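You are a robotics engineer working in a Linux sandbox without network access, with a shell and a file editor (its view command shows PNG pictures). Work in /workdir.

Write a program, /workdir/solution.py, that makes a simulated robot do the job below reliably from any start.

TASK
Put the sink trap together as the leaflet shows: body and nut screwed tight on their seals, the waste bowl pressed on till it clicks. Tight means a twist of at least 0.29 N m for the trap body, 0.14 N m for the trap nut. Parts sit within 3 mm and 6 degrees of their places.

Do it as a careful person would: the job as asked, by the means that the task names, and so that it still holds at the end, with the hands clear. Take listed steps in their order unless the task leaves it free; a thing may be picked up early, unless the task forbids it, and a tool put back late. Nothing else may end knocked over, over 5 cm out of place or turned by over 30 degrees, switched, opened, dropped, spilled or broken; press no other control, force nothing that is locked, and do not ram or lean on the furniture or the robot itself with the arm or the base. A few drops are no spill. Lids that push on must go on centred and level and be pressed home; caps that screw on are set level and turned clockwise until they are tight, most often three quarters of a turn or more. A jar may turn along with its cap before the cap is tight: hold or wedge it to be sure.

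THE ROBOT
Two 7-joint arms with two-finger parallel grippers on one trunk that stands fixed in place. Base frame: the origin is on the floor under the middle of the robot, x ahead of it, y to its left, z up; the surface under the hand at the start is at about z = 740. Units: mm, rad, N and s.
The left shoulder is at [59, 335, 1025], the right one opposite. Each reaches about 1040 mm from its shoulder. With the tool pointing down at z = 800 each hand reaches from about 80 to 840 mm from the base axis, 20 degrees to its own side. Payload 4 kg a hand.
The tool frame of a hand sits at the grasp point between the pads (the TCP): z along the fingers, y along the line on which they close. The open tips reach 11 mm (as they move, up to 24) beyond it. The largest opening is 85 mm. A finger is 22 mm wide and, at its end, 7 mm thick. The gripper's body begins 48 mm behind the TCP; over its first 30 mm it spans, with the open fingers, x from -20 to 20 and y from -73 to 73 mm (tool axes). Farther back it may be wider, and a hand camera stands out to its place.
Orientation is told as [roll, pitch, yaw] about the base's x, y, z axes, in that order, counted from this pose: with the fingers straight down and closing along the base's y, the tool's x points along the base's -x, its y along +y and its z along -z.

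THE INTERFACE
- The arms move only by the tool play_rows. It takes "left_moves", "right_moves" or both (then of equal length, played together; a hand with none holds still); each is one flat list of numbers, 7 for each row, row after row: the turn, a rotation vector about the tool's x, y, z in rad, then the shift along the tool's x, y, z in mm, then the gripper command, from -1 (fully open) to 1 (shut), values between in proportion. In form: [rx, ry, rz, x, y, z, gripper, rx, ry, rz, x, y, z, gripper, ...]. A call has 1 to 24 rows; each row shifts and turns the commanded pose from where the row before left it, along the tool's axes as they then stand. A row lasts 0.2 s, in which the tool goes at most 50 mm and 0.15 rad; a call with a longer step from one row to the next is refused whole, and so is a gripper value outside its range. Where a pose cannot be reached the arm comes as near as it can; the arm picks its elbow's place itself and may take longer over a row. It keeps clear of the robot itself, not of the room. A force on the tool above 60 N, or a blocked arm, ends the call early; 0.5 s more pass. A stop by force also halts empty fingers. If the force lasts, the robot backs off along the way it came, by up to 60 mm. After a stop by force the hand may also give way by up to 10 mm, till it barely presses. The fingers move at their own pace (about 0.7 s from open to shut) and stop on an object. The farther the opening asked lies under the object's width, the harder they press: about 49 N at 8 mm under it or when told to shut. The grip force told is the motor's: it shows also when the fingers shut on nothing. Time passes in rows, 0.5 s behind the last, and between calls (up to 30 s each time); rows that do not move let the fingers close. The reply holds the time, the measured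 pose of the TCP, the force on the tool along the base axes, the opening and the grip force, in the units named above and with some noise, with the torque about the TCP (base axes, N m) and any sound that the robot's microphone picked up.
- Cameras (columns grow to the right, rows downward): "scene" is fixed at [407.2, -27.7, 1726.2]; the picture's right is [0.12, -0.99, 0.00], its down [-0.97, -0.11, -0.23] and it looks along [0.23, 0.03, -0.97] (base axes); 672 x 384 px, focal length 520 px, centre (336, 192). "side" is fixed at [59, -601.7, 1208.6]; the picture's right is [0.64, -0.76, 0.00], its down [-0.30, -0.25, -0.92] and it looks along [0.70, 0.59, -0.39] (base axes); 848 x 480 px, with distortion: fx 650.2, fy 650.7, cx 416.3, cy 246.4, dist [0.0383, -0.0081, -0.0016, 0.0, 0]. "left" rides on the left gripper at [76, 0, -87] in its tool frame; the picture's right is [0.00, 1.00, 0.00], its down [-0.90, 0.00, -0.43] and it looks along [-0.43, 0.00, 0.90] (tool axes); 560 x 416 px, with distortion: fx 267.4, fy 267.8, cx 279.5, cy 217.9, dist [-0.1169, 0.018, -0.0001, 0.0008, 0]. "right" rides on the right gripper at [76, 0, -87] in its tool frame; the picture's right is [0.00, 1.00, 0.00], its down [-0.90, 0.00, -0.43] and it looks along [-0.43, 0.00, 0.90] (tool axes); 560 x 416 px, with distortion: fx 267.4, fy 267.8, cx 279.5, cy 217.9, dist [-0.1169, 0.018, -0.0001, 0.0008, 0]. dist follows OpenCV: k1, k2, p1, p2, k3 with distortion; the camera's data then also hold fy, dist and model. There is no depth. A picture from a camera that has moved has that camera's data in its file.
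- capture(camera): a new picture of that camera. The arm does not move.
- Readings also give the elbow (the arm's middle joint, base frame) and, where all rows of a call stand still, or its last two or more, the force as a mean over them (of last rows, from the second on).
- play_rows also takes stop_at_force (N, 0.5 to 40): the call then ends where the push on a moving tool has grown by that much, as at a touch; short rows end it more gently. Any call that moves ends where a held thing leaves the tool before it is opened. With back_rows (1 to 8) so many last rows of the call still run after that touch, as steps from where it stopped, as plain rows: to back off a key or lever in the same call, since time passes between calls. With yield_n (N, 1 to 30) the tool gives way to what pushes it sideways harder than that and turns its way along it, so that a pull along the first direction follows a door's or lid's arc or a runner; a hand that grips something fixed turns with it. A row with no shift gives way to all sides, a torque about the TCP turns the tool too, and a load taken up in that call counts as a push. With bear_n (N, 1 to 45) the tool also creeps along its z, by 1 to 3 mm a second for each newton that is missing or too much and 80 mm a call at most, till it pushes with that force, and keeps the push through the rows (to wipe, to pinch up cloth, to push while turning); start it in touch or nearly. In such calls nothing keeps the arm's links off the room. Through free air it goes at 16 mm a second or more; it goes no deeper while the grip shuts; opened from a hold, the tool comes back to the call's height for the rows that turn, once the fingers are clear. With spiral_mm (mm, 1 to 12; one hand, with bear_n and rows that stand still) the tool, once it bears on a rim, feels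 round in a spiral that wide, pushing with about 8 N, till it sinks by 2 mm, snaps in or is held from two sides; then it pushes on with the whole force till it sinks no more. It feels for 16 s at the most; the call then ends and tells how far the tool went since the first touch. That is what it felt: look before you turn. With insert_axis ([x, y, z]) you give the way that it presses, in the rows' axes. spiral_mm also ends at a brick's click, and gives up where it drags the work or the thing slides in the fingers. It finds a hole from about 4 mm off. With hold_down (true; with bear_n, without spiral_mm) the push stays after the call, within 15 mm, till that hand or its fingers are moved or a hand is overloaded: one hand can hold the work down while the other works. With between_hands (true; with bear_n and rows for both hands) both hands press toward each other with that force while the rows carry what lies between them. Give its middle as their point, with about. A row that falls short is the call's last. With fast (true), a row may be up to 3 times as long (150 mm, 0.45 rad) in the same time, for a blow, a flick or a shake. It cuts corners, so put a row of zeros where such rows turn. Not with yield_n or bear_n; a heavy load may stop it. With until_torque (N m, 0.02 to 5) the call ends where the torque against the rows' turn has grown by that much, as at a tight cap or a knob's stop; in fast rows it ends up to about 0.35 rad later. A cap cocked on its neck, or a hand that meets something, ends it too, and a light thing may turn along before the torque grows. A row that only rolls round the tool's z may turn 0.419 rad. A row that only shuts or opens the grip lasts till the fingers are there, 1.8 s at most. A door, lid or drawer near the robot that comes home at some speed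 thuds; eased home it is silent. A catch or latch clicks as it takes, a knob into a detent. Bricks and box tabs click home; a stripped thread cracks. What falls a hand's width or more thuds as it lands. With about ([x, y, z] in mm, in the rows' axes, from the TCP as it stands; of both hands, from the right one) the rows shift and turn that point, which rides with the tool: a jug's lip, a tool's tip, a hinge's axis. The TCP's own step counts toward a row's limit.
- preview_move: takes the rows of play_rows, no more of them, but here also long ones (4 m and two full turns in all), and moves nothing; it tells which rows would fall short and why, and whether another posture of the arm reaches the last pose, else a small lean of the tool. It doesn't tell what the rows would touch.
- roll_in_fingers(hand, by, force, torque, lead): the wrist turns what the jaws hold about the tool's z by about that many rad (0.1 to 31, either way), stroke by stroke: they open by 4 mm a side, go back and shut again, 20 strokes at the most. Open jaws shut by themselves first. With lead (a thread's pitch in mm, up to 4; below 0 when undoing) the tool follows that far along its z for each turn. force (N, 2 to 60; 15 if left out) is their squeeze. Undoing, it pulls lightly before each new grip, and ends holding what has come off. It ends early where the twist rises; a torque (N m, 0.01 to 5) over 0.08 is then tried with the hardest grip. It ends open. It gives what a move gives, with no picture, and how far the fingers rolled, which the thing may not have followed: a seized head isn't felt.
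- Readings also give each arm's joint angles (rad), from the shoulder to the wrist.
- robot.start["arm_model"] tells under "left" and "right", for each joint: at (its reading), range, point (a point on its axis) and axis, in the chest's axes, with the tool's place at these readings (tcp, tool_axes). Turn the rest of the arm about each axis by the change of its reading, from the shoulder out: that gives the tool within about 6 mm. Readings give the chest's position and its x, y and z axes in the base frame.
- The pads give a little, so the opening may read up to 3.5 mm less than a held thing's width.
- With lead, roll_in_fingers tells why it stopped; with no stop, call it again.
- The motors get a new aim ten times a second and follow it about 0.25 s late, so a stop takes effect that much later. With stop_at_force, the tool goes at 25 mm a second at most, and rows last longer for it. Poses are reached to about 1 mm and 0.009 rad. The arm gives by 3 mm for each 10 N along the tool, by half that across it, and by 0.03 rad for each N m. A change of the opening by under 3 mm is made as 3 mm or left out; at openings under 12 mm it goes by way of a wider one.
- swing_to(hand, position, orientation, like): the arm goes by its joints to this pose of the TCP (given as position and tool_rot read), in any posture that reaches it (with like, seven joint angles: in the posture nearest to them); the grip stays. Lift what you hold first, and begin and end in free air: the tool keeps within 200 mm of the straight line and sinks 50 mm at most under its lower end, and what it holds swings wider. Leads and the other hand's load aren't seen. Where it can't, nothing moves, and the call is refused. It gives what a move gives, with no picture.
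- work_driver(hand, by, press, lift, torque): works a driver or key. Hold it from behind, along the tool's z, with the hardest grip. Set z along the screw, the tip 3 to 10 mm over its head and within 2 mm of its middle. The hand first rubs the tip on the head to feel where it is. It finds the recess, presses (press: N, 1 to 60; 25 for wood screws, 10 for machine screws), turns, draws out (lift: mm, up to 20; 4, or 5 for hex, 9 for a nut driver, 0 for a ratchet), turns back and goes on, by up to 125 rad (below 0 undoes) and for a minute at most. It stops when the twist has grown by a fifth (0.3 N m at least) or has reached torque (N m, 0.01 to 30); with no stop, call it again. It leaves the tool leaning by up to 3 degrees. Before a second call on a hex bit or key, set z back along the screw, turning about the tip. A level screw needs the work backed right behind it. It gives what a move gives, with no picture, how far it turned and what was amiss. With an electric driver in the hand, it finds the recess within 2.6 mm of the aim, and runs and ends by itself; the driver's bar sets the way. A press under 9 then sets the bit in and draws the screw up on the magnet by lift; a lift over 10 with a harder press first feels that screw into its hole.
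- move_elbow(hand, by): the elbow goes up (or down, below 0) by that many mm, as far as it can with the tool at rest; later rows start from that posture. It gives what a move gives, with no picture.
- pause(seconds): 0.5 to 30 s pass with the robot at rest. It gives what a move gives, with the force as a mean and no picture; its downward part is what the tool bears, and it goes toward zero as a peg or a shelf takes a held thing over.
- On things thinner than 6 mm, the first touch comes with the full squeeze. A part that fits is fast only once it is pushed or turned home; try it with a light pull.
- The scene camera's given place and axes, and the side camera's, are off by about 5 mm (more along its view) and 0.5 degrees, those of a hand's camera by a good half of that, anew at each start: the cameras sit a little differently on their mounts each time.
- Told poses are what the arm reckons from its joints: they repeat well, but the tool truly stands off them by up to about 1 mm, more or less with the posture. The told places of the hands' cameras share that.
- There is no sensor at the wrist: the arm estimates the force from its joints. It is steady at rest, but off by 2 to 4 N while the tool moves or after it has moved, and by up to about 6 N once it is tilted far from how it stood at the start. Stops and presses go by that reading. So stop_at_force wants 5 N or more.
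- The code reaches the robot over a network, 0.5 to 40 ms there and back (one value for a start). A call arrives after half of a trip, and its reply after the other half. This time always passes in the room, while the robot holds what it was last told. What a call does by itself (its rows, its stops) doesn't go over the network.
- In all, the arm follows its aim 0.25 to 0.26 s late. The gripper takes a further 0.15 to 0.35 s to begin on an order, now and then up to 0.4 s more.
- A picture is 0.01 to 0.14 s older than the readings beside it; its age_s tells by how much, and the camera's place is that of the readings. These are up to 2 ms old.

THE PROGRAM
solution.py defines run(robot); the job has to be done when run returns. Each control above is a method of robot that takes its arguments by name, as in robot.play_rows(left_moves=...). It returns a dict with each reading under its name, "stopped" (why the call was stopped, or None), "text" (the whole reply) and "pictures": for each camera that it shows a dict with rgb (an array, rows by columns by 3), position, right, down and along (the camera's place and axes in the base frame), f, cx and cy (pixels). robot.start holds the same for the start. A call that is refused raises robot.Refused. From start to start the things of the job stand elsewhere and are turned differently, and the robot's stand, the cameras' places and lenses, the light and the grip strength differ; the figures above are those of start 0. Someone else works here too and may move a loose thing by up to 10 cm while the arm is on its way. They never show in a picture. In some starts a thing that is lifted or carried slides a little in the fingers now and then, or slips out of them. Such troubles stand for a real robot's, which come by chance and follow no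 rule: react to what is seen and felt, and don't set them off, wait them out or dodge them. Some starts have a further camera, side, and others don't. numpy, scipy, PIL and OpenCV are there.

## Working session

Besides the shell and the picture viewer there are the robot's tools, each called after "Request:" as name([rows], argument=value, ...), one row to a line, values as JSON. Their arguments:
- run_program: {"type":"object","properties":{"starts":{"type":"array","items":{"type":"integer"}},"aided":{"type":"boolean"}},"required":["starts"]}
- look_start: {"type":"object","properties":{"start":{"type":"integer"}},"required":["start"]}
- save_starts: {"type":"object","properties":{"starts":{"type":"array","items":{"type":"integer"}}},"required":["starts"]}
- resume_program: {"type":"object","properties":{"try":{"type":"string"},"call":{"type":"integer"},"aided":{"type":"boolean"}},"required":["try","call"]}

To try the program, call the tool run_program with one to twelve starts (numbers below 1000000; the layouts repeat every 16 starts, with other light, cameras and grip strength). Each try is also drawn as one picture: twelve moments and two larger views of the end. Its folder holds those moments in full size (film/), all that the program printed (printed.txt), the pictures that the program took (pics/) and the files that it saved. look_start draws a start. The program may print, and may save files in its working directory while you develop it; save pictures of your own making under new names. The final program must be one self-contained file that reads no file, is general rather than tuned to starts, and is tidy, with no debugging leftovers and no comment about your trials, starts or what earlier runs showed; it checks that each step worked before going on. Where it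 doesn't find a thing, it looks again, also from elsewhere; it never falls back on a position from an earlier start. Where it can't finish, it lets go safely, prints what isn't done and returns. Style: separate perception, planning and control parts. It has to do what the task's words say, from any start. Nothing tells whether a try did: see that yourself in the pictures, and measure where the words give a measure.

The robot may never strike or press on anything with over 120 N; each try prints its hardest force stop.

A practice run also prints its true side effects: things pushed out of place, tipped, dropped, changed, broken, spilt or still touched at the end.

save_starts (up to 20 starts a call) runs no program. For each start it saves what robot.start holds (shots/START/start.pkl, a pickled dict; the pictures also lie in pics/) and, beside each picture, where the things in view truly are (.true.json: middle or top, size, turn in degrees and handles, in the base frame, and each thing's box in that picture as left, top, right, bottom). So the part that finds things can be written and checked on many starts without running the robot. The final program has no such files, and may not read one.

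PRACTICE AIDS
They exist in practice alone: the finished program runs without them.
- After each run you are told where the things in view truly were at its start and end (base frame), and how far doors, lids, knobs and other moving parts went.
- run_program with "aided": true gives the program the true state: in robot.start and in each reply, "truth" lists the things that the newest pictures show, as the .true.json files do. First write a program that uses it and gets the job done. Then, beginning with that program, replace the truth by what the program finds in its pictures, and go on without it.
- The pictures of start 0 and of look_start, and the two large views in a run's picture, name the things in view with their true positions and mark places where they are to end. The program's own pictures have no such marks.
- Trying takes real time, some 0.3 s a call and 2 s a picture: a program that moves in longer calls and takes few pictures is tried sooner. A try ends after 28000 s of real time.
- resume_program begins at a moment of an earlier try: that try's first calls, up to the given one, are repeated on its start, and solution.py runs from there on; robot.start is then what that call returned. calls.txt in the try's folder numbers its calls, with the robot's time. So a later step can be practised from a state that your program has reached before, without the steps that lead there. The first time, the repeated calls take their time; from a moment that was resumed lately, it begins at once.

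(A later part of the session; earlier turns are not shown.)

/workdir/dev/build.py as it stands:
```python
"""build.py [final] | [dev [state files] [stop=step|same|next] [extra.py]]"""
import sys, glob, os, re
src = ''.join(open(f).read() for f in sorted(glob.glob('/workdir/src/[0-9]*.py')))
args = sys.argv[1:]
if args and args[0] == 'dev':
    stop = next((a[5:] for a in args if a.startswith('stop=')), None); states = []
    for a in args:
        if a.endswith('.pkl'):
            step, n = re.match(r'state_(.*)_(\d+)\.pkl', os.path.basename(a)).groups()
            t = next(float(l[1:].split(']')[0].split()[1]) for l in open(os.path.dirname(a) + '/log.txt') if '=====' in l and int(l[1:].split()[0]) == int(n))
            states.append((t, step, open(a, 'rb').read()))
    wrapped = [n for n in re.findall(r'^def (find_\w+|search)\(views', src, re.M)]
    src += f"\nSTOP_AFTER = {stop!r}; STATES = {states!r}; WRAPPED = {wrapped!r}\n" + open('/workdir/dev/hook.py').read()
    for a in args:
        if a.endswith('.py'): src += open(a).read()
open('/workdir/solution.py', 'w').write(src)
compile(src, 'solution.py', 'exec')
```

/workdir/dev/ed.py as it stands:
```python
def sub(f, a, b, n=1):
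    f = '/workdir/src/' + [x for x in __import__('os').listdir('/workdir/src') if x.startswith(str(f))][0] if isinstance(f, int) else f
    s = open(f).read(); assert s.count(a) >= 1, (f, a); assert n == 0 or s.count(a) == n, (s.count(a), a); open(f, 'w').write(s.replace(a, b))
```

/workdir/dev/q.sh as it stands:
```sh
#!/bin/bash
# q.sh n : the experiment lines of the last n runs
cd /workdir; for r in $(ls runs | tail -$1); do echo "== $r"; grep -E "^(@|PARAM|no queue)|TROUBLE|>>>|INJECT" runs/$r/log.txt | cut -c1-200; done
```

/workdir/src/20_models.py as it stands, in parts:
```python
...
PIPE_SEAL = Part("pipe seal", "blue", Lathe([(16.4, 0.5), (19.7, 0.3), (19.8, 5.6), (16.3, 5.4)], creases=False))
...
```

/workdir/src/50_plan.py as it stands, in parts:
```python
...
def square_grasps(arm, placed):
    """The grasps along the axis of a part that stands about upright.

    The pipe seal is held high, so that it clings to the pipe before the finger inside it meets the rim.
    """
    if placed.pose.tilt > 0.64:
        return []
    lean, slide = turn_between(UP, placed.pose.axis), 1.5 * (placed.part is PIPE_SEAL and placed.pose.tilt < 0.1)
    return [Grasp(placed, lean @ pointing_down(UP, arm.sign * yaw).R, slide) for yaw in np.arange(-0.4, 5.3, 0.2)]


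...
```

```bash
cd /workdir; grep -v "^@" runs/067_start104/log.txt | sed -n 6,18p | cut -c1-250; python3 - <<'EOF'
exec(open('/workdir/dev/ed.py').read())
sub(50, "1.5 * (placed.part is PIPE_SEAL", "1.2 * (placed.part is PIPE_SEAL")
EOF
echo '[{"bias":[0,2.3],"drop":1},{"bias":[-2.2,0],"drop":1},{"bias":[2.2,0],"drop":1}]' > dev/queue.json
S="runs/055_start105/state_fit_pipe_seal_286.pkl runs/055_start104/state_fit_pipe_seal_294.pkl runs/055_start107/state_fit_pipe_seal_310.pkl"; python3 dev/build.py dev $S dev/x_common.py dev/x_seal3.py
```

```text
[319  469.8]   and_rider 318l,319r 1.0s: trap 0.63 [421.1  -0.1 740. ] tilt0.0 sp-89 err[ 0.1 -0.1 -0. ] tt0 || seal 0.54 [422.    3.7 907.5] tilt31.5 err[0.1 1.2 1.9] tt39
[333  493.7]   _and_load 332l,333r 0.9s: trap 0.33 [417.2   5.8 740. ] tilt0.0 sp-90 err[-1.8  3.8 -3. ] tt6 || seal 0.15 [428.2  -0.7 912.4] tilt5.2 err[ 5.9 -3.7 -7.8] tt38
[333  493.7] >>> fit pipe seal: the trap is not where it was
[335  493.7]   search 334l,335r 7.9s: trap 0.35 [417.4   5.4 741. ] tilt0.0 sp-91 err[-1.6  3.4 -2. ] tt6 || trap 0.19 [410.3  51.4 739.3] tilt0.0 sp-93 err[-8.7 49.4 -3.7] tt6
[352  529.7]   search 348l,350l,352l 9.5s: trap 0.59 [420.8   0.3 740.6] tilt0.0 sp-90 err[0.8 0.3 0.6] tt0 || trap 0.22 [466.1   0.1 740.5] tilt0.0 sp-24 err[46.1  0.1  0.5] tt0
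[358  546.0]   search 354l,356l,358l 4.6s: seal 0.76 [386.3 150.2 738.7] tilt0.0 err[ 0.3  0.2 -1.5] tt0 || seal 0.57 [387.  149.9 744.4] tilt39.5 err[-0.8 -0.2  3.6] tt0
[358  546.0]   d_leaning 354l,356l,358l 0.2s: seal 0.80 [386.7 150.1 739.5] tilt4.3 err[ 0.5  0.2 -0.7] tt0
[358  546.0]   d_leaning 354l,356l,358l 0.2s: seal 0.63 [387.5 150.2 737.8] tilt23.5 err[ 0.4  0.1 -2.6] tt0
[363  559.2]   find_near 363l 0.0s: seal 0.61 [387.6 149.8 738.3] tilt0.0 err[ 1.6 -0.2 -1.9] tt0
[373  575.6]   _and_load 372l,373r 1.0s: trap 0.61 [421.1   0.1 740. ] tilt0.0 sp-90 err[ 1.1  0.1 -0. ] tt0 || seal 0.61 [421.2   0.6 925.3] tilt0.9 err[0.2 0.7 0.1] tt1
[378  579.1]   _and_load 377l,378r 0.8s: trap 0.61 [421.    0.3 739.9] tilt0.0 sp-90 err[ 1.   0.3 -0.1] tt0 || seal 0.64 [421.1   0.4 912. ] tilt0.6 err[ 0.1  0.4 -0.2] tt0
[382  582.2]   and_rider 381l,382r 0.7s: trap 0.64 [420.8   0.  740. ] tilt0.0 sp-90 err[ 0.8  0.  -0. ] tt0 || seal 0.77 [421.1   0.3 908.7] tilt2.4 err[ 0.1  0.2 -0.5] tt2
[395  596.6]   and_rider 394l,395r 0.7s: trap 0.65 [421.2   0.1 740. ] tilt0.0 sp-90 err[1.2 0.1 0. ] tt0 || seal 0.80 [421.8   0.2 904.6] tilt0.7 err[ 0.7  1.1 -0.6] tt1
```

Request:
resume_program(try="055_start105", call=281, aided=true)

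```text
start 105: the program ran to its end; ended at 876 s after 249 calls; force stops 1, the hardest at 65 N; side effects: none; picture: runs/072_start105/film.png
truly, at the start (base frame, mm): trap cup middle [587.0, 71.0, 767.0], turned 73.0 degrees; cup seal middle [547.0, 267.0, 754.0], turned -77.0 degrees; dip pipe middle [648.0, 276.0, 794.0], turned -77.0 degrees; pipe seal middle [526.0, 361.0, 755.0], turned -77.0 degrees; waste strainer middle [636.0, -116.0, 752.0], turned -97.0 degrees; waste stopper middle [529.0, -198.0, 760.0], turned -97.0 degrees; trap body middle [619.0, 366.0, 781.0], turned -77.0 degrees; trap nut middle [541.0, -102.0, 755.0], turned -97.0 degrees; waste bowl middle [625.0, -208.0, 765.0], turned -97.0 degrees; parts tray middle [583.0, 325.0, 746.0], turned -77.0 degrees; parts tray middle [583.0, -156.0, 746.0], turned -97.0 degrees
truly, at the end (base frame, mm): trap cup middle [409.0, 59.0, 771.0], turned 12.0 degrees; cup seal middle [406.0, 70.0, 771.0], turned 175.0 degrees; dip pipe middle [374.0, 165.0, 761.0], turned 170.0 degrees; pipe seal middle [385.0, 131.0, 804.0], turned -13.0 degrees; waste strainer middle [636.0, -116.0, 752.0], turned -97.0 degrees; waste stopper middle [529.0, -198.0, 760.0], turned -97.0 degrees; trap body middle [390.0, 107.0, 780.0], turned 178.0 degrees; trap nut middle [541.0, -102.0, 755.0], turned -97.0 degrees; waste bowl middle [625.0, -208.0, 765.0], turned -97.0 degrees; parts tray middle [583.0, -156.0, 746.0], turned -97.0 degrees; parts tray middle [583.0, 325.0, 746.0], turned -77.0 degrees
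fit pipe seal: the pipe seal does not sit in the fingers as it should
fit pipe seal: the pipe seal does not go down to its seat
fit pipe seal: the pipe seal slipped out of the fingers
fit pipe seal: the fingers met something on their way round the pipe seal
fit pipe seal: the pipe seal does not sit in the fingers as it should
fit pipe seal: the pipe seal was not found
fit pipe seal: the trap is not where it was
fit pipe seal: the trap is not where it was
```

Request:
resume_program(try="055_start104", call=289, aided=true)

```text
start 104: the program ran to its end; ended at 565 s after 98 calls; force stops 0; side effects: none; picture: runs/073_start104/film.png
truly, at the start (base frame, mm): trap cup middle [632.0, -28.0, 767.0], turned -149.0 degrees; cup seal middle [571.0, 190.0, 754.0], turned -109.0 degrees; dip pipe middle [662.0, 145.0, 794.0], turned -109.0 degrees; pipe seal middle [602.0, 281.0, 755.0], turned -109.0 degrees; waste strainer middle [678.0, -196.0, 752.0], turned -85.0 degrees; waste stopper middle [590.0, -297.0, 760.0], turned -85.0 degrees; trap body middle [684.0, 237.0, 781.0], turned -109.0 degrees; trap nut middle [582.0, -201.0, 755.0], turned -85.0 degrees; waste bowl middle [686.0, -287.0, 765.0], turned -85.0 degrees; parts tray middle [634.0, -245.0, 746.0], turned -85.0 degrees; parts tray middle [632.0, 220.0, 746.0], turned -109.0 degrees
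truly, at the end (base frame, mm): trap cup middle [421.0, 0.0, 767.0], turned -126.0 degrees; cup seal middle [422.0, 0.0, 779.0], turned -85.0 degrees; dip pipe middle [420.0, 0.0, 861.0], turned -108.0 degrees; pipe seal middle [421.0, -1.0, 858.0], turned -43.0 degrees; waste strainer middle [678.0, -196.0, 752.0], turned -85.0 degrees; waste stopper middle [590.0, -297.0, 760.0], turned -85.0 degrees; trap body middle [421.0, -14.0, 818.0], turned -89.0 degrees; trap nut middle [582.0, -201.0, 755.0], turned -85.0 degrees; waste bowl middle [686.0, -287.0, 765.0], turned -85.0 degrees; parts tray middle [634.0, -245.0, 746.0], turned -85.0 degrees; parts tray middle [632.0, 220.0, 746.0], turned -109.0 degrees
```

Request:
resume_program(try="055_start107", call=305, aided=true)

```text
start 107: the program ran to its end; ended at 621 s after 104 calls; force stops 0; side effects: none; picture: runs/074_start107/film.png
truly, at the start (base frame, mm): trap cup middle [652.0, 49.0, 767.0], turned -21.0 degrees; cup seal middle [647.0, 170.0, 754.0], turned -95.0 degrees; dip pipe middle [745.0, 147.0, 794.0], turned -95.0 degrees; pipe seal middle [655.0, 265.0, 755.0], turned -95.0 degrees; waste strainer middle [738.0, -168.0, 752.0], turned -84.0 degrees; waste stopper middle [652.0, -271.0, 760.0], turned -84.0 degrees; trap body middle [746.0, 242.0, 781.0], turned -95.0 degrees; trap nut middle [642.0, -175.0, 755.0], turned -84.0 degrees; waste bowl middle [747.0, -259.0, 765.0], turned -84.0 degrees; parts tray middle [695.0, -218.0, 746.0], turned -84.0 degrees
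truly, at the end (base frame, mm): trap cup middle [421.0, 1.0, 767.0], turned -12.0 degrees; cup seal middle [421.0, 1.0, 779.0], turned -89.0 degrees; dip pipe middle [421.0, 0.0, 861.0], turned -95.0 degrees; pipe seal middle [422.0, 0.0, 858.0], turned 178.0 degrees; waste strainer middle [738.0, -168.0, 752.0], turned -84.0 degrees; waste stopper middle [652.0, -271.0, 760.0], turned -84.0 degrees; trap body middle [421.0, -12.0, 818.0], turned -89.0 degrees; trap nut middle [642.0, -175.0, 755.0], turned -84.0 degrees; waste bowl middle [747.0, -259.0, 765.0], turned -84.0 degrees; parts tray middle [695.0, -218.0, 746.0], turned -84.0 degrees; parts tray middle [699.0, 213.0, 746.0], turned -95.0 degrees
fit pipe seal: the pipe seal does not sit in the fingers as it should
```

```bash
cd /workdir; dev/q.sh 3 | grep -v push | head -70
```

```text
== 072_start105
PARAM {'bias': [0, 2.3], 'drop': 1}
@  held [0.27, 2.2, 13.61] tilt 0.8 tips 15.24 gap 6.8
@  held [-0.17, 2.6, 0.77] tilt 0.3 tips 2.74 gap 6.8
@  rider [-0.18, 5.36, -1.66] tilt 30.8 to 88 true [420.0, 4.0, 908.0] 38
[324  513.7] >>> fit pipe seal: the pipe seal does not sit in the fingers as it should
@  held [0.24, -1.13, 13.15] tilt 1.4 tips 15.93 gap 7.2
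@  held [0.45, -0.05, 1.54] tilt 0.2 tips 4.44 gap 7.2
@  held [0.01, -0.47, 1.88] tilt 0.4 tips 5.14 gap 7.2
@  held [-0.3, 0.18, 2.15] tilt 0.4 tips 5.65 gap 7.2
@  lowered pos [420.3, 17.6, 937.5] tips 2.24 F [2.1, 1.6, 4.9] gap 7.2
@  held [0.3, -0.52, -0.61] tilt 0.3 tips 2.24 gap 7.2
@  rider [0.56, 1.28, 0.29] tilt 4.4 to 85 true [420.0, 2.0, 912.0] 5
[370  568.5] >>> fit pipe seal: the pipe seal does not go down to its seat
@  rider [0.47, 1.34, 0.19] tilt 4.3 to 78 true [420.0, 2.0, 912.0] 5
[394  600.9] >>> fit pipe seal: the pipe seal slipped out of the fingers
@  rider [-1.44, 5.8, -1.33] tilt 33.0 to 93 true [419.0, 5.0, 908.0] 41
[411  632.1] >>> fit pipe seal: the fingers met something on their way round the pipe seal
@  rider [-0.37, 7.71, -3.57] tilt 44.3 to 89 true [419.0, 8.0, 907.0] 47
[441  683.2] >>> fit pipe seal: the pipe seal does not sit in the fingers as it should
[506  814.5] >>> fit pipe seal: the pipe seal was not found
[516  834.6] >>> fit pipe seal: the trap is not where it was
[535  876.2] >>> fit pipe seal: the trap is not where it was
@ RESULT the trap is not where it was [535  876.2]
== 073_start104
PARAM {'bias': [-2.2, 0], 'drop': 1}
@  held [-4.53, -0.78, 14.55] tilt 1.2 tips 15.03 gap 7.3
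@  held [-1.73, -0.31, 1.05] tilt 0.3 tips 2.04 gap 7.3
@  held [-2.62, 0.93, 1.41] tilt 1.4 tips 2.74 gap 7.3
@  held [-1.81, -0.28, 1.31] tilt 0.4 tips 2.03 gap 7.3
@  held [-1.97, -0.28, 1.17] tilt 0.4 tips 1.83 gap 7.3
@  rider [-1.08, -1.07, -0.96] tilt 8.2 to -163 true [420.0, -1.0, 910.0] 9
@  held [1.21, 0.11, 7.58] tilt 0.5 tips 14.23 gap 7.3
@  held [0.08, 0.18, 3.01] tilt 0.9 tips 9.63 gap 7.3
@  lowered pos [419.9, 16.4, 938.2] tips 2.93 F [0.4, 0.8, -0.4] gap 7.3
@  held [-0.32, -0.26, -2.72] tilt 1.3 tips 2.93 gap 7.3
@  rider [-0.2, 0.24, -1.14] tilt 9.6 to -141 true [420.0, 0.0, 910.0] 10
@  rider [-0.47, 0.37, -3.6] tilt 1.0 to -97 true [421.0, 0.0, 908.0] 0
@  rider [0.02, -0.43, -53.94] tilt 2.1 to 112 true [421.0, -1.0, 858.0] 0
@ RESULT None [392  564.9]
== 074_start107
PARAM {'bias': [2.2, 0], 'drop': 1}
@  held [5.18, -3.61, 15.67] tilt 1.6 tips 16.13 gap 7.2
@  held [2.19, 0.47, 0.74] tilt 0.4 tips 1.85 gap 7.2
@  held [2.51, -0.07, 1.17] tilt 0.2 tips 2.25 gap 7.2
@  rider [3.41, 0.67, -2.48] tilt 31.1 to 12 true [424.0, 1.0, 909.0] 32
[343  532.8] >>> fit pipe seal: the pipe seal does not sit in the fingers as it should
@  held [1.04, 1.42, 14.47] tilt 1.5 tips 16.83 gap 7.2
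@  held [0.37, 0.17, 1.51] tilt 0.6 tips 4.84 gap 7.2
@  held [-0.26, 0.03, 2.29] tilt 0.1 tips 5.73 gap 7.2
@  lowered pos [420.2, 15.7, 935.7] tips 0.43 F [-0.3, 0.1, 3.8] gap 7.2
@  held [0.17, -0.22, -2.59] tilt 0.4 tips 0.43 gap 7.2
@  rider [0.2, 0.14, -0.0] tilt 0.5 to -13 true [421.0, 1.0, 912.0] 0
@  rider [0.44, 0.11, -3.46] tilt 0.2 to -60 true [421.0, 1.0, 908.0] 1
@  rider [0.37, -0.24, -54.57] tilt 3.1 to 109 true [422.0, 0.0, 858.0] 0
@ RESULT None [414  620.9]
```

```bash
cd /workdir; sed 's/ j\[.*//' runs/072_start105/moves.txt | awk '{n=$0; sub(/^\[ */,"",n); n+=0; if((n>=350&&n<=366)||(n>=386&&n<=394)||(n>=403&&n<=412)) print}' | cut -c1-210; grep -E "^\[ ?(41[0-9]|4[2-5][0-9])" runs/072_start105/log.txt | cut -c1-250
```

```text
[351  556.0] play l n3  [418.8, 18.6, 941.5] [0.021, 0.012, -0.002] F[0.5, 1.9, 0.4] T0.08 g7.2  
[352  556.7] play l n1  [418.7, 18.5, 941.2] [0.021, 0.012, -0.002] F[0.6, 1.9, 0.4] T0.08 g7.2  
[353  557.4] play l n1  [419.7, 18.2, 939.7] [0.021, 0.014, -0.002] F[2.0, 3.7, 0.3] T0.04 g7.2  
[356  559.1] play l n1  [419.7, 18.3, 940.1] [0.021, 0.012, -0.002] F[1.9, 3.7, 0.3] T0.04 g7.2  
[357  559.8] play l n1  [419.6, 18.5, 940.8] [0.026, 0.026, -0.002] F[0.3, 1.6, 0.8] T0.15 g7.2  
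[358  560.6] play l n1  [419.6, 18.2, 940.4] [0.021, 0.012, 0.007] F[1.5, 0.7, 0.8] T0.24 g7.2  
[361  562.2] play l n1  [419.6, 18.6, 940.9] [0.03, 0.017, -0.002] F[0.4, 0.8, 1.3] T0.25 g7.2  
[364  564.7] play l n5 {'stop_at_force': 5.0} [420.3, 17.6, 937.5] [0.026, 0.012, -0.002] F[2.1, 1.6, 4.9] T0.24 g7.2  
[386  592.6] play l n5 {'stop_at_force': 7.0} [415.3, -13.7, 935.9] [-0.001, 0.002, 2.883] F[0.1, 1.3, 1.4] T0.44 g17.9  
[387  593.9] play l n1  [415.5, -13.6, 937.0] [-0.001, 0.002, 2.883] F[0.6, 0.0, 1.6] T0.42 g6.8  
[388  595.3] play l n4  [416.0, -13.8, 948.7] [-0.001, 0.002, 2.883] F[-0.5, 1.5, 0.1] T0.2 g6.8  
[389  596.8] play r n1  [420.1, -8.8, 869.3] [0.035, 1.523, -1.537] F[-0.7, 2.6, 5.3] T-0.09 g85.1  
[390  598.5] play r n6  [419.3, -79.3, 872.5] [0.038, 1.524, -1.536] F[-1.3, 3.6, 3.8] T-0.09 g85.1  
[391  599.7] play r n3  [419.9, -114.6, 861.3] [-0.023, 1.415, -1.594] F[0.2, 2.9, 4.4] T0.16 g85.1  
[394  600.9] play l n17  [416.0, -13.9, 948.6] [-0.001, 0.002, 2.883] F[-1.0, 0.5, -0.1] T0.24 g0.0 stopped in row 1 (left hand): the held thing left the tool; the commanded pose is now the measured one 
[403  617.4] play l n19  [420.1, -4.2, 973.6] [0.005, 0.0, 1.693] F[0.5, 1.0, -0.4] T0.11 g17.9  
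[404  621.6] play l n18  [419.9, -7.6, 973.4] [0.002, -0.003, -3.047] F[1.7, 2.9, 0.2] T0.21 g17.9  
[405  622.7] play l n3 {'stop_at_force': 10.0} [419.7, -7.8, 960.4] [-0.003, 0.002, -3.039] F[1.1, 1.9, -0.1] T0.17 g17.9  
[406  623.9] play r n3  [420.1, -77.4, 873.1] [-0.047, 1.518, -1.622] F[-1.0, 1.6, 4.4] T-0.15 g85.1  
[407  627.4] play r n14 {'stop_at_force': 9.0} [420.0, -7.8, 869.9] [-0.037, 1.518, -1.611] F[-0.9, 2.6, 4.9] T-0.06 g85.1  
[408  628.1] play r n1  [420.0, -8.1, 869.6] [-0.045, 1.519, -1.609] F[-0.5, 2.7, 4.0] T-0.05 g85.1  
[409  629.7] play r n1  [420.0, -8.1, 869.6] [-0.051, 1.519, -1.616] F[-0.6, 2.7, 4.1] T-0.05 g31.2  
[410  630.4] play l n1  [419.4, -7.9, 960.8] [-0.002, 0.0, -3.041] F[1.1, 0.9, -1.0] T0.16 g17.9  
[411  632.1] play l n5 {'stop_at_force': 7.0} [420.2, -7.8, 942.9] [-0.004, 0.0, -3.042] F[0.2, 2.7, -0.2] T0.14 g17.9 stopped in row 5 (left hand): the force on the tool changed by as much as was asked; the co
[412  633.7] play r n1  [420.0, -8.3, 869.6] [-0.047, 1.52, -1.611] F[-0.4, 2.8, 4.1] T-0.01 g85.1  
[411  632.1] >>> fit pipe seal: the fingers met something on their way round the pipe seal
[420  647.1]   and_rider 419l,420r 1.1s: trap 0.65 [419.7   0.1 739.9] tilt0.0 sp-89 err[ 0.7 -0.9 -0.1] tt0 || seal 0.60 [419.3   5.8 905.2] tilt44.3 err[ 0.4 -0.2  0.2] tt47
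[441  683.2]   _and_load 440l,441r 0.9s: trap 0.44 [419.7   7.6 740.2] tilt0.0 sp-88 err[ 1.7  3.6 -1.8] tt4 || seal 0.03 [419.7  -0.3 925.1] tilt0.6 err[-0.3 -6.3  6.9] tt55
[441  683.2] >>> fit pipe seal: the pipe seal does not sit in the fingers as it should
[455  702.3]   search 451l,453l,455l 4.1s: seal 0.45 [396.6 130.7 771.6] tilt73.5 err[ 11.1  -2.9 -31.6] tt79 || seal 0.42 [397.6 131.6 772.2] tilt76.2 err[ 12.1  -2.  -31.2] tt79
[455  702.3]   d_leaning 451l,453l,455l 0.2s: seal 0.28 [399.9 130.9 774.4] tilt73.9 err[ 14.3  -2.8 -28.8] tt79
[455  702.3]   d_leaning 451l,453l,455l 0.2s: seal 0.25 [402.5 130.2 773.4] tilt72.3 err[ 17.1  -3.4 -29.7] tt79
```

```bash
cd /workdir && wc -l src/* && cat src/55_skills.py
```

```text
    13 src/00_head.py
   109 src/10_geometry.py
   270 src/20_models.py
   219 src/30_vision.py
   221 src/35_find.py
   134 src/38_bench.py
   251 src/40_control.py
   273 src/50_plan.py
   481 src/55_skills.py
   246 src/60_job.py
  2217 total


# ======================================================================================
# Skills: moving about, handling loose parts, working on the trap
# ======================================================================================

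DOWN_POSTURE = (-0.3, 0.5, -0.8, 1.55, 0.37, 1.25, 2.55)
SIDE_POSTURE = (-0.85, 1.05, -0.7, 2.05, -0.82, 0.9, 2.6)
TRAY_LOOKOUTS = ((600, 200, 1000), (480, 130, 1000), (560, 330, 980), (660, 110, 970))
FRONT_LOOKOUTS = ((560, 480, 1000), (350, 400, 1000), (350, 150, 1000))
CLOSE_LOOKS = ((-20, 70, 0), (-20, -70, 0), (0, 0, 0))
PUSHES = (12, 20, 28, 36, 45)


class Hands:
    """Both arms at the bench: how they move about, and how they find, take and put down loose parts."""

    def __init__(self, robot):
        self.rig, self.bench = Rig(robot), Bench()
        self.left, self.right = self.rig.arms
        self.failed_grasps = []

    def obstacles(self, arm, without=None):
        return self.bench.things(without) + [self.rig.other(arm).gripper]

    def travel(self, arm, goal):
        """Take a downward hand to a pose: empty well above the parts, loaded low over the table."""
        if arm.load:
            lowest = CARRY_HEIGHT + max(pose.p[2] - arm.load.carried_by(pose).bottom for pose in (arm.pose, goal))
            speed, margin = 35.0, 10.0
        else:
            lowest, speed, margin = min(HOVER_HEIGHT, goal.p[2]), 45.0, 20.0
        arm.move(*plan_route(arm, arm.within_reach(goal), lowest, self.obstacles(arm), margin), speed=speed)

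    def go_home(self, arm):
        """Bring an empty hand to its resting pose, pointing down in a known posture."""
        if arm.points_down:
            self.travel(arm, home_pose(arm, arm.yaw_of(arm.aim)))
        else:
            arm.move(far_watch_pose(arm))
        arm.swing(home_pose(arm), DOWN_POSTURE)

    def go_watch(self, arm):
        """Bring an empty hand to where its camera sees the trap from the side."""
        if arm.points_down:
            self.travel(arm, home_pose(arm, arm.yaw_of(arm.aim)))
            arm.swing(far_watch_pose(arm), SIDE_POSTURE)
        arm.open_to(OPEN)
        goal = watch_pose(arm, self.bench.trap)
        if np.linalg.norm(goal.p - arm.aim.p) > 8:
            arm.move(goal)

    def point_down(self, arm):
        if not arm.points_down:
            self.go_home(arm)

    def take_sides(self, arm):
        """Make one hand the worker, pointing down, and the other the watcher."""
        self.point_down(arm)
        self.go_watch(self.rig.other(arm))

    def hand_for(self, worker, place):
        """The hand that is to work at a place, with the other one out of its way."""
        inward = -place[1] * worker.sign
        at_hand = inward < 0 or inward < 160 and worker.reaches(pointing_down(place).at_height(TABLE + 80))
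        arm = worker if at_hand else self.rig.other(worker)
        other = self.rig.other(arm)
        if place[1] * arm.sign < 40 or other.points_down and other.pose.p[1] * other.sign < 200:
            self.point_down(other)
            if np.linalg.norm(aside_pose(other).p - other.aim.p) > 20:
                self.travel(other, aside_pose(other))
        self.point_down(arm)
        return arm

    def look_down_on(self, arm, place):
        goal = arm.within_reach(pointing_down(place).at_height(HOVER_HEIGHT), spare=20.0)
        self.travel(arm, lifted_clear(goal, arm.gap, self.obstacles(arm), 15.0))
        return arm.look()

    def close_views(self, arm, place):
        arm.open_to(OPEN)
        return [self.look_down_on(arm, place + offset) for offset in CLOSE_LOOKS]

    def overview(self, lookouts):
        """Pictures of the table from both hands, each on its own side."""
        views = []
        for x, y, z in lookouts:
            for arm in self.rig.arms:
                self.travel(arm, pointing_down([x, y * arm.sign, z]))
                views.append(arm.look(slack=1.0))
        return views

    def likely_places(self, part):
        """Where to look for a part: where it was last, then wherever on the table there is something like it."""
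        if part in self.bench.mislaid:
            yield self.bench.mislaid[part]
        for arm in self.rig.arms:
            self.go_home(arm)
            arm.open_to(OPEN)
        views = self.overview(TRAY_LOOKOUTS + FRONT_LOOKOUTS)
        yield from (sighting.placed.middle for sighting in self.bench.candidates(views, part, TABLE_BOUNDS)[:3])

    def find(self, worker, part):
        """Bring a hand over a loose part and measure how it lies. Returns that hand."""
        bench = self.bench
        if part in bench.loose:
            arm = self.hand_for(worker, bench.loose[part].middle)
            if bench.locate(self.look_down_on(arm, bench.loose[part].middle), part, reach=20):
                return arm
            bench.mislay(part)
        for place in self.likely_places(part):
            for _ in range(3):
                arm = self.hand_for(worker, place)
                if not bench.identify(self.close_views(arm, place), part, place):
                    break
                looked_at, place = place, bench.loose[part].middle
                if np.linalg.norm((place - looked_at)[:2]) < 40:
                    return arm
                bench.mislay(part)
        if bench.fitted:
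            bench.note(bench.seat_of(part))
        raise Trouble(f"the {part.name} was not found")

    def pick(self, worker, part):
        """Take a part squarely. One that is askew, cramped or beyond the worker's reach is first set down anew."""
        bench = self.bench
        for _ in range(7):
            arm = self.find(worker, part)
            placed = bench.loose[part]
            grasps = square_grasps(arm, placed) + slanting_grasps(placed)
            grasps = plan_grasps(arm, grasps, self.obstacles(arm, part), self.failed_grasps)
            cramped = bench.fitted and bench.off_axis(placed) < 100 and not (grasps and grasps[0].square)
            if cramped and not bench.trap_astray:
                self.slide_trap(arm, plan_room_for(placed))
                bench.mislay(part)
                continue
            grasp = self.come_near(arm, part, grasps)
            self.take(arm, self.aimed_anew(arm, grasp), CARRY_HEIGHT)
            if arm is worker and grasp.square and not bench.trap_astray:
                return
            self.put_down(arm, plan_set_down(arm, bench.things()))
            if bench.trap_astray:
                self.slide_trap(arm, WORK_SPOT)
        raise Trouble(f"the {part.name} could not be stood up")

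    def come_near(self, arm, part, grasps):
        """Choose the first grasp that the arm gets to, and come down to just short of it."""
        for grasp in grasps[:24]:
            over = grasp.approach.at_height(max(arm.aim.p[2], grasp.approach.p[2]))
            if arm.can_pass(arm.within_reach(over), grasp.approach, grasp.pose):
                break
        else:
            self.bench.mislay(part)
            raise Trouble(f"there is no way to take the {part.name}")
        self.failed_grasps.append(grasp)
        arm.open_to(grasp.opening)
        self.travel(arm, over)
        if arm.feel(grasp.approach, force=10.0):
            self.bench.mislay(part)
            raise Trouble(f"something stands in the way to the {part.name}")
        return grasp

    def aimed_anew(self, arm, grasp):
        """A grasp on a loose part, corrected by a last look from close by."""
        part = grasp.part
        still_there = self.bench.locate(arm.look(), part, reach=8)
        grasp = Grasp(self.bench.loose[part], grasp.pose.R, grasp.slide)
        self.bench.mislay(part)
        if not still_there:
            raise Trouble(f"the {part.name} is no longer where it was")
        return grasp

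    def take(self, arm, grasp, height):
        """Come down round a part, grip it and lift it until its lowest point is at about a height."""
        self.reach_round(arm, grasp)
        self.close_on(arm)
        arm.load = grasp.load(arm.pose)
        self.bench.mislay(grasp.part)
        self.failed_grasps.pop()
        arm.move(arm.aim.raised(max(12.0, height - grasp.placed.bottom)), speed=10.0)
        self.check_load(arm)

    def reach_round(self, arm, grasp):
        """Lower the open fingers on either side of a part."""
        arm.grasp = grasp
        arm.open_to(grasp.opening)
        arm.settle(grasp.approach, tolerance=0.8)
        if arm.feel(grasp.pose) and grasp.pose.to_local(arm.pose.p)[2] < -2:
            raise Trouble(f"the fingers met something on their way round the {grasp.part.name}")
        if grasp.part not in SEALS:
            arm.settle(grasp.pose, tolerance=0.7)

    def close_on(self, arm):
        """Shut the jaws on the part between them."""
        if not arm.grasp.holds(arm.grip(SHUT)):
            raise Trouble(f"the jaws did not shut on the {arm.grasp.part.name} as they should")

    def check_load(self, arm):
        if not arm.grasp.holds(arm.gap):
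            raise Lost(f"the {arm.load.part.name} is not in the fingers")

    def let_go(self, arm, rise=0.0):
        """Open the fingers and draw back until they are clear of the part, and by at least rise."""
        if arm.load:
            self.bench.note(arm.held)
            arm.load = None
        arm.grip(arm.grasp.opening)
        arm.back_off(max(rise, arm.grasp.rise))

    def put_down(self, arm, goal):
        """Set the held part on the table, which it meets with the tool at about a given pose."""
        part, square = arm.load.part, arm.grasp.square
        self.travel(arm, goal.raised(22))
        self.check_load(arm)
        arm.feel(goal.raised(-3 if square else -10), speed=2.0)
        self.let_go(arm)
        if square:
            self.bench.note(stood_up(self.bench.loose[part]))
        else:
            self.bench.mislay(part)

    def follow_trap(self, sighting):
        if sighting.score < FOLLOWED:
            raise Displaced("the trap is not where it was")
        self.bench.note_trap(sighting.placed.pose)

    def slide_trap(self, worker, spot):
        """Take the trap by its topmost firm part and slide it over the table to a spot."""
        bench = self.bench
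        part = next(part for part in reversed(bench.fitted) if part not in (*SEALS, STRAINER, STOPPER))
        arm = self.hand_for(worker, bench.base.p)
        arm.open_to(OPEN)
        view, loose = self.look_down_on(arm, bench.base.p), list(bench.loose.values())
        self.follow_trap(find_near([view], bench.trap, loose, reach=12.0, lift=0.4, turned=False))
        grasps = plan_grasps(arm, square_grasps(arm, bench.seat_of(part)), loose, self.failed_grasps)
        self.reach_round(arm, self.come_near(arm, part, grasps))
        self.close_on(arm)
        self.failed_grasps.pop()
        arm.move(arm.aim.shifted(spot - bench.base.p), speed=8.0)
        bench.note_trap(Pose(arm.pose.p, bench.base.R))
        self.let_go(arm, bench.top + 34 - arm.pose.p[2])


class Fitter(Hands):
    """Work on the trap: one hand sets on, pushes or turns a part, while the other watches or holds."""

    def __init__(self, robot):
        super().__init__(robot)
        self.vice = None
        self.misfit = False

    def side_views(self, arm):
        """Pictures from a working hand and from the hand that watches it."""
        return [arm.look(), self.rig.other(arm).look(slack=1.0)]

    def come_over_trap(self, arm, height, yaw):
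        self.take_sides(arm)
        self.travel(arm, pointing_down(self.bench.base.p, yaw).at_height(height))

    def sight_trap(self, arm):
        self.follow_trap(find_near(self.side_views(arm), self.bench.trap, reach=12.0, lift=0.4, turned=False))

    def sight_rider(self, arm, part, askew=False):
        """See how a part sits on the trap. Returns its middle's height over its seat, or None."""
        trap, rider = find_trap_and_rider(self.side_views(arm), self.bench.trap, part, askew)
        self.follow_trap(trap)
        if rider.score < FOLLOWED:
            return None
        self.bench.note(rider.placed)
        return rider.placed.middle[2] - part.middle[2] - trap.placed.pose.p[2] - SEAT[part]

    def height_over_seat(self, arm, part):
        above = self.sight_rider(arm, part)
        if above is None:
            raise Trouble(f"the {part.name} does not sit on the trap as it should")
        return above

    def on_rim(self, seal):
        return self.bench.loose[seal].top > self.bench.top + 1.5

    def caught(self, seal):
        """Whether a seal lies so far askew on the trap's rim that a push would jam it."""
        placed = self.bench.loose[seal]
        return self.on_rim(seal) and (self.bench.off_axis(placed) > SEAL_PUSHES[seal].play or placed.pose.tilt > 0.26)

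    def may_stay(self, arm, part, height):
        """Look for a part on the trap. Returns whether it sits there well enough to go on from."""
        bench = self.bench
        self.come_over_trap(arm, max(bench.top, bench.loose[part].top) + 45, 0.0)
        above = self.sight_rider(arm, part, askew=True)
        if above is None:
            bench.mislay(part)
            return False
        if above < 6 and part in (BODY, NUT) or part is BOWL and self.rig.heard_click():
            return True
        if part in SEALS:
            return not (self.caught(part) or self.misfit and self.on_rim(part))
        off, tilt = bench.off_axis(bench.loose[part]), bench.loose[part].pose.tilt
        if part is STOPPER:
            return not self.misfit and off < 4
        return not self.misfit and off < 2 and tilt < 0.06 and above < height - SEAT[part] + 2.5

    def lift_off(self, arm, part):
        """Take a part that sits wrongly off the trap again. One that is held askew is set down on the table.

        The pipe seal clings to the loose pipe, so the other hand holds that meanwhile.
        """
        bench, placed = self.bench, self.bench.loose[part]
        if part in SEALS:
            grasps = [grasp_off_rim(arm, placed, bench.trap)]
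        else:
            grasps = square_grasps(arm, placed) + slanting_grasps(placed)
            grasps = plan_grasps(arm, grasps, self.obstacles(arm, part), self.failed_grasps)
        grasp = self.come_near(arm, part, grasps)
        if part is PIPE_SEAL:
            holder = self.rig.other(arm)
            self.close_vice(holder, level_vice_pose(holder, bench.trap, 129.0), GRIPS[PIPE].width)
        self.take(arm, grasp, bench.top + 12)
        if self.vice:
            self.open_vice()
        views, lifted = self.side_views(arm), bench.trap.shifted(arm.pose.p - grasp.pose.p)
        if measure(views, lifted, [arm.held]).score > max(FOLLOWED, measure(views, bench.trap, [arm.held]).score):
            arm.feel(grasp.pose.raised(-1.0))
            self.let_go(arm)
            raise Displaced(f"the trap came up with the {part.name}")
        if not grasp.square:
            self.put_down(arm, plan_set_down(arm, bench.things()))

    def set_on_trap(self, arm, part, height, force=8.0):
        """Fetch a part and set it on the trap with its foot at a height, unless it sits there already."""
        bench = self.bench
        if bench.on_trap(part) and self.may_stay(arm, part, height):
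            return
        if bench.on_trap(part):
            self.lift_off(arm, part)
        elif part in bench.loose:
            self.take_sides(arm)
        if not arm.load:
            self.pick(arm, part)
        self.line_up(arm, *((2.0, 0.4) if part is PIPE_SEAL else (4.0, 0.65)))
        self.lower_onto(arm, height, force)
        self.let_go(arm, max(bench.top, arm.held.top) + 36 - arm.pose.p[2])

    def sight_load(self, arm):
        """See how the held part hangs over the trap. Returns how far its foot is off the trap's axis."""
        self.check_load(arm)
        trap, held = find_trap_and_load(self.side_views(arm), self.bench.trap, arm.held, arm.pose)
        self.follow_trap(trap)
        if held.score < FOLLOWED:
            raise Trouble(f"the {arm.load.part.name} does not sit in the fingers as it should")
        arm.load = held.placed.seen_from(arm.pose)
        return np.linalg.norm((held.placed.pose.p - self.bench.base.p)[:2])

    def line_up(self, arm, height, tolerance):
        """Bring the held part onto the trap's axis, at a height over its top."""
        self.travel(arm, plan_over_trap(arm, self.bench.trap, 14.0))
        self.go_watch(self.rig.other(arm))
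        self.sight_load(arm)
        for attempt in range(6):
            arm.settle(plan_over_trap(arm, self.bench.trap, height), tolerance=0.6 * tolerance + 0.1)
            if self.sight_load(arm) < tolerance + 0.06 * attempt:
                return

    def lower_onto(self, arm, height, force):
        """Lower the held part along the trap's axis until its foot is at a height over the table."""
        start, goal = arm.aim, arm.aim.raised(TABLE + height - arm.held.pose.p[2])
        inside = goal.p[2] + min(6.0, 0.75 * (self.bench.trap.part.height - height))
        if arm.load.part in SEALS:
            arm.feel(goal, force=5.0, speed=1.5)
            return
        if arm.feel(goal.raised(-2.0), speed=2.0):
            arm.bear(force)
        if arm.pose.p[2] > inside:
            arm.bear(force + 4, rows=10, spiral_mm=3)
        if arm.pose.p[2] > inside:
            arm.back_off(start.p[2] - arm.pose.p[2] + 5)
            raise Trouble(f"the {arm.load.part.name} does not go into its place")

    def confirm(self, arm, part):
        if not -4 < self.height_over_seat(arm, part) < 2 or self.bench.loose[part].pose.tilt > 0.07:
            raise Misfit(f"the {part.name} is not in its place")
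        self.bench.add(part)

    def push_down(self, arm, gap, yaw, start, end, forces, done):
        """Push with the fingertips, a gap apart round the trap's axis, from one height toward another.

        The push grows through the forces until done() holds. Returns whether it came to that.
        """
        arm.grip(gap)
        arm.roll_to(yaw)
        arm.settle(pointing_down(self.bench.base.p, yaw).at_height(start + fingertip_reach(gap)), tolerance=0.45)
        arm.feel(arm.aim.raised(end - start), force=8.0, speed=2.0)
        for force in forces:
            arm.bear(force, rows=10)
            if done():
                return True
        return False

    def seat_seal(self, arm, seal):
        """Push a seal with the fingertips, first flush with the rim and then down the neck, level onto its seat."""
        bench, gaps, end, home = self.bench, SEAL_PUSHES[seal], TABLE + SEAT[seal] + seal.height, False
        for attempt in range(6):
            above, placed = self.height_over_seat(arm, seal), bench.loose[seal]
            if home and above < 2.5 and placed.pose.tilt < 0.12:
                bench.add(seal)
                return
            if self.caught(seal) or attempt > 1 and self.on_rim(seal):
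                break
            yaw = yaw_along(arm, heading_of(placed.pose.axis) if placed.pose.tilt > 0.05 else attempt * np.pi / 2)
            if self.on_rim(seal):
                self.push_down(arm, gaps.rim_gap, yaw, placed.top + 4, bench.top - 1, PUSHES[:3],
                               lambda: arm.fingertips < bench.top + 0.7)
            else:
                home = self.push_down(arm, gaps.neck_gap, yaw, bench.top + 4, end - 0.5, PUSHES[attempt // 2:],
                                      lambda: arm.fingertips < end + 1)
            arm.back_off(6)
            arm.grip(gaps.neck_gap + 12)
            arm.move(arm.aim.at_height(bench.top + 40))
        raise Misfit(f"the {seal.name} does not go down to its seat")

    def take_neck(self, arm, above=0.0):
        """Grip the body's neck from above, at the hand's present yaw."""
        self.reach_round(arm, grasp_from_above(self.bench.seat_of(BODY, above), arm.yaw_of(arm.aim)))
        self.close_on(arm)

    def turn_by_neck(self, arm, angle, push, above=0.0):
        """One clockwise stroke on the body's neck.

        A push keeps the cup from turning along; without one, the whole trap turns and is slid
        back to the work spot.
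        """
        self.take_neck(arm, above)
        if push:
            arm.bear(push, rows=int(np.ceil(angle / 0.25)), roll=angle)
        else:
            arm.move(Pose([*WORK_SPOT[:2], arm.aim.p[2]], turn(-angle * UP) @ arm.aim.R), speed=5.0)
        self.bench.note_trap(Pose(arm.pose.p, turn(-angle * UP) @ self.bench.base.R))
        self.let_go(arm)

    def point_spout(self, arm, heading, push=0.0):
        """Turn the trap clockwise on the table until its spout has about this heading."""
        self.come_over_trap(arm, self.bench.top + 34, arm.yaw_of(arm.aim) if arm.points_down else 0.0)
        for _ in range(4):
            angle = (heading_of(self.bench.base.R[:, 0]) - heading + 0.35) % (2 * np.pi) - 0.35
            if angle < 0.35:
                return
            arm.roll_to(min(angle, STROKE) + 0.3)
            self.sight_trap(arm)
            self.turn_by_neck(arm, min(angle, STROKE), push)
        raise Trouble("the trap does not turn")

    def close_vice(self, arm, goal, width):
        """Take hold of the trap from the side."""
        self.vice = arm
        arm.move(goal.advanced(-70))
        if arm.feel(goal, force=9.0) and np.linalg.norm(arm.pose.p - goal.p) > 3:
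            raise Trouble("the holding hand does not get round the trap")
        arm.settle(goal, tolerance=0.6)
        if abs(arm.grip(SHUT) - width) > 3:
            raise Trouble("the holding hand did not shut on the trap")

    def open_vice(self):
        arm, self.vice = self.vice, None
        arm.grip(OPEN)
        arm.back_off(70)
        self.go_watch(arm)

    def tighten(self, arm, wanted, reach):
        """Twist what the hand grips against the holding hand. Returns the greatest twist measured."""
        def twist():
            return (arm.twist() - self.vice.twist()) / 2

        rest = [Pose()] * 3
        arm.play(rest)
        idle, start, peak, stalled = twist(), arm.yaw_of(arm.pose), 0.0, 0
        while peak < wanted and stalled < 8 and start - arm.yaw_of(arm.pose) < reach:
            arm.play([Pose(R=turn((0.01 if peak > 0.15 else 0.022) * UP))] + rest)
            now = twist() - idle
            stalled = stalled + 1 if 0.25 < peak and now < peak + 0.02 else 0
            peak = max(peak, now)
        return peak
```

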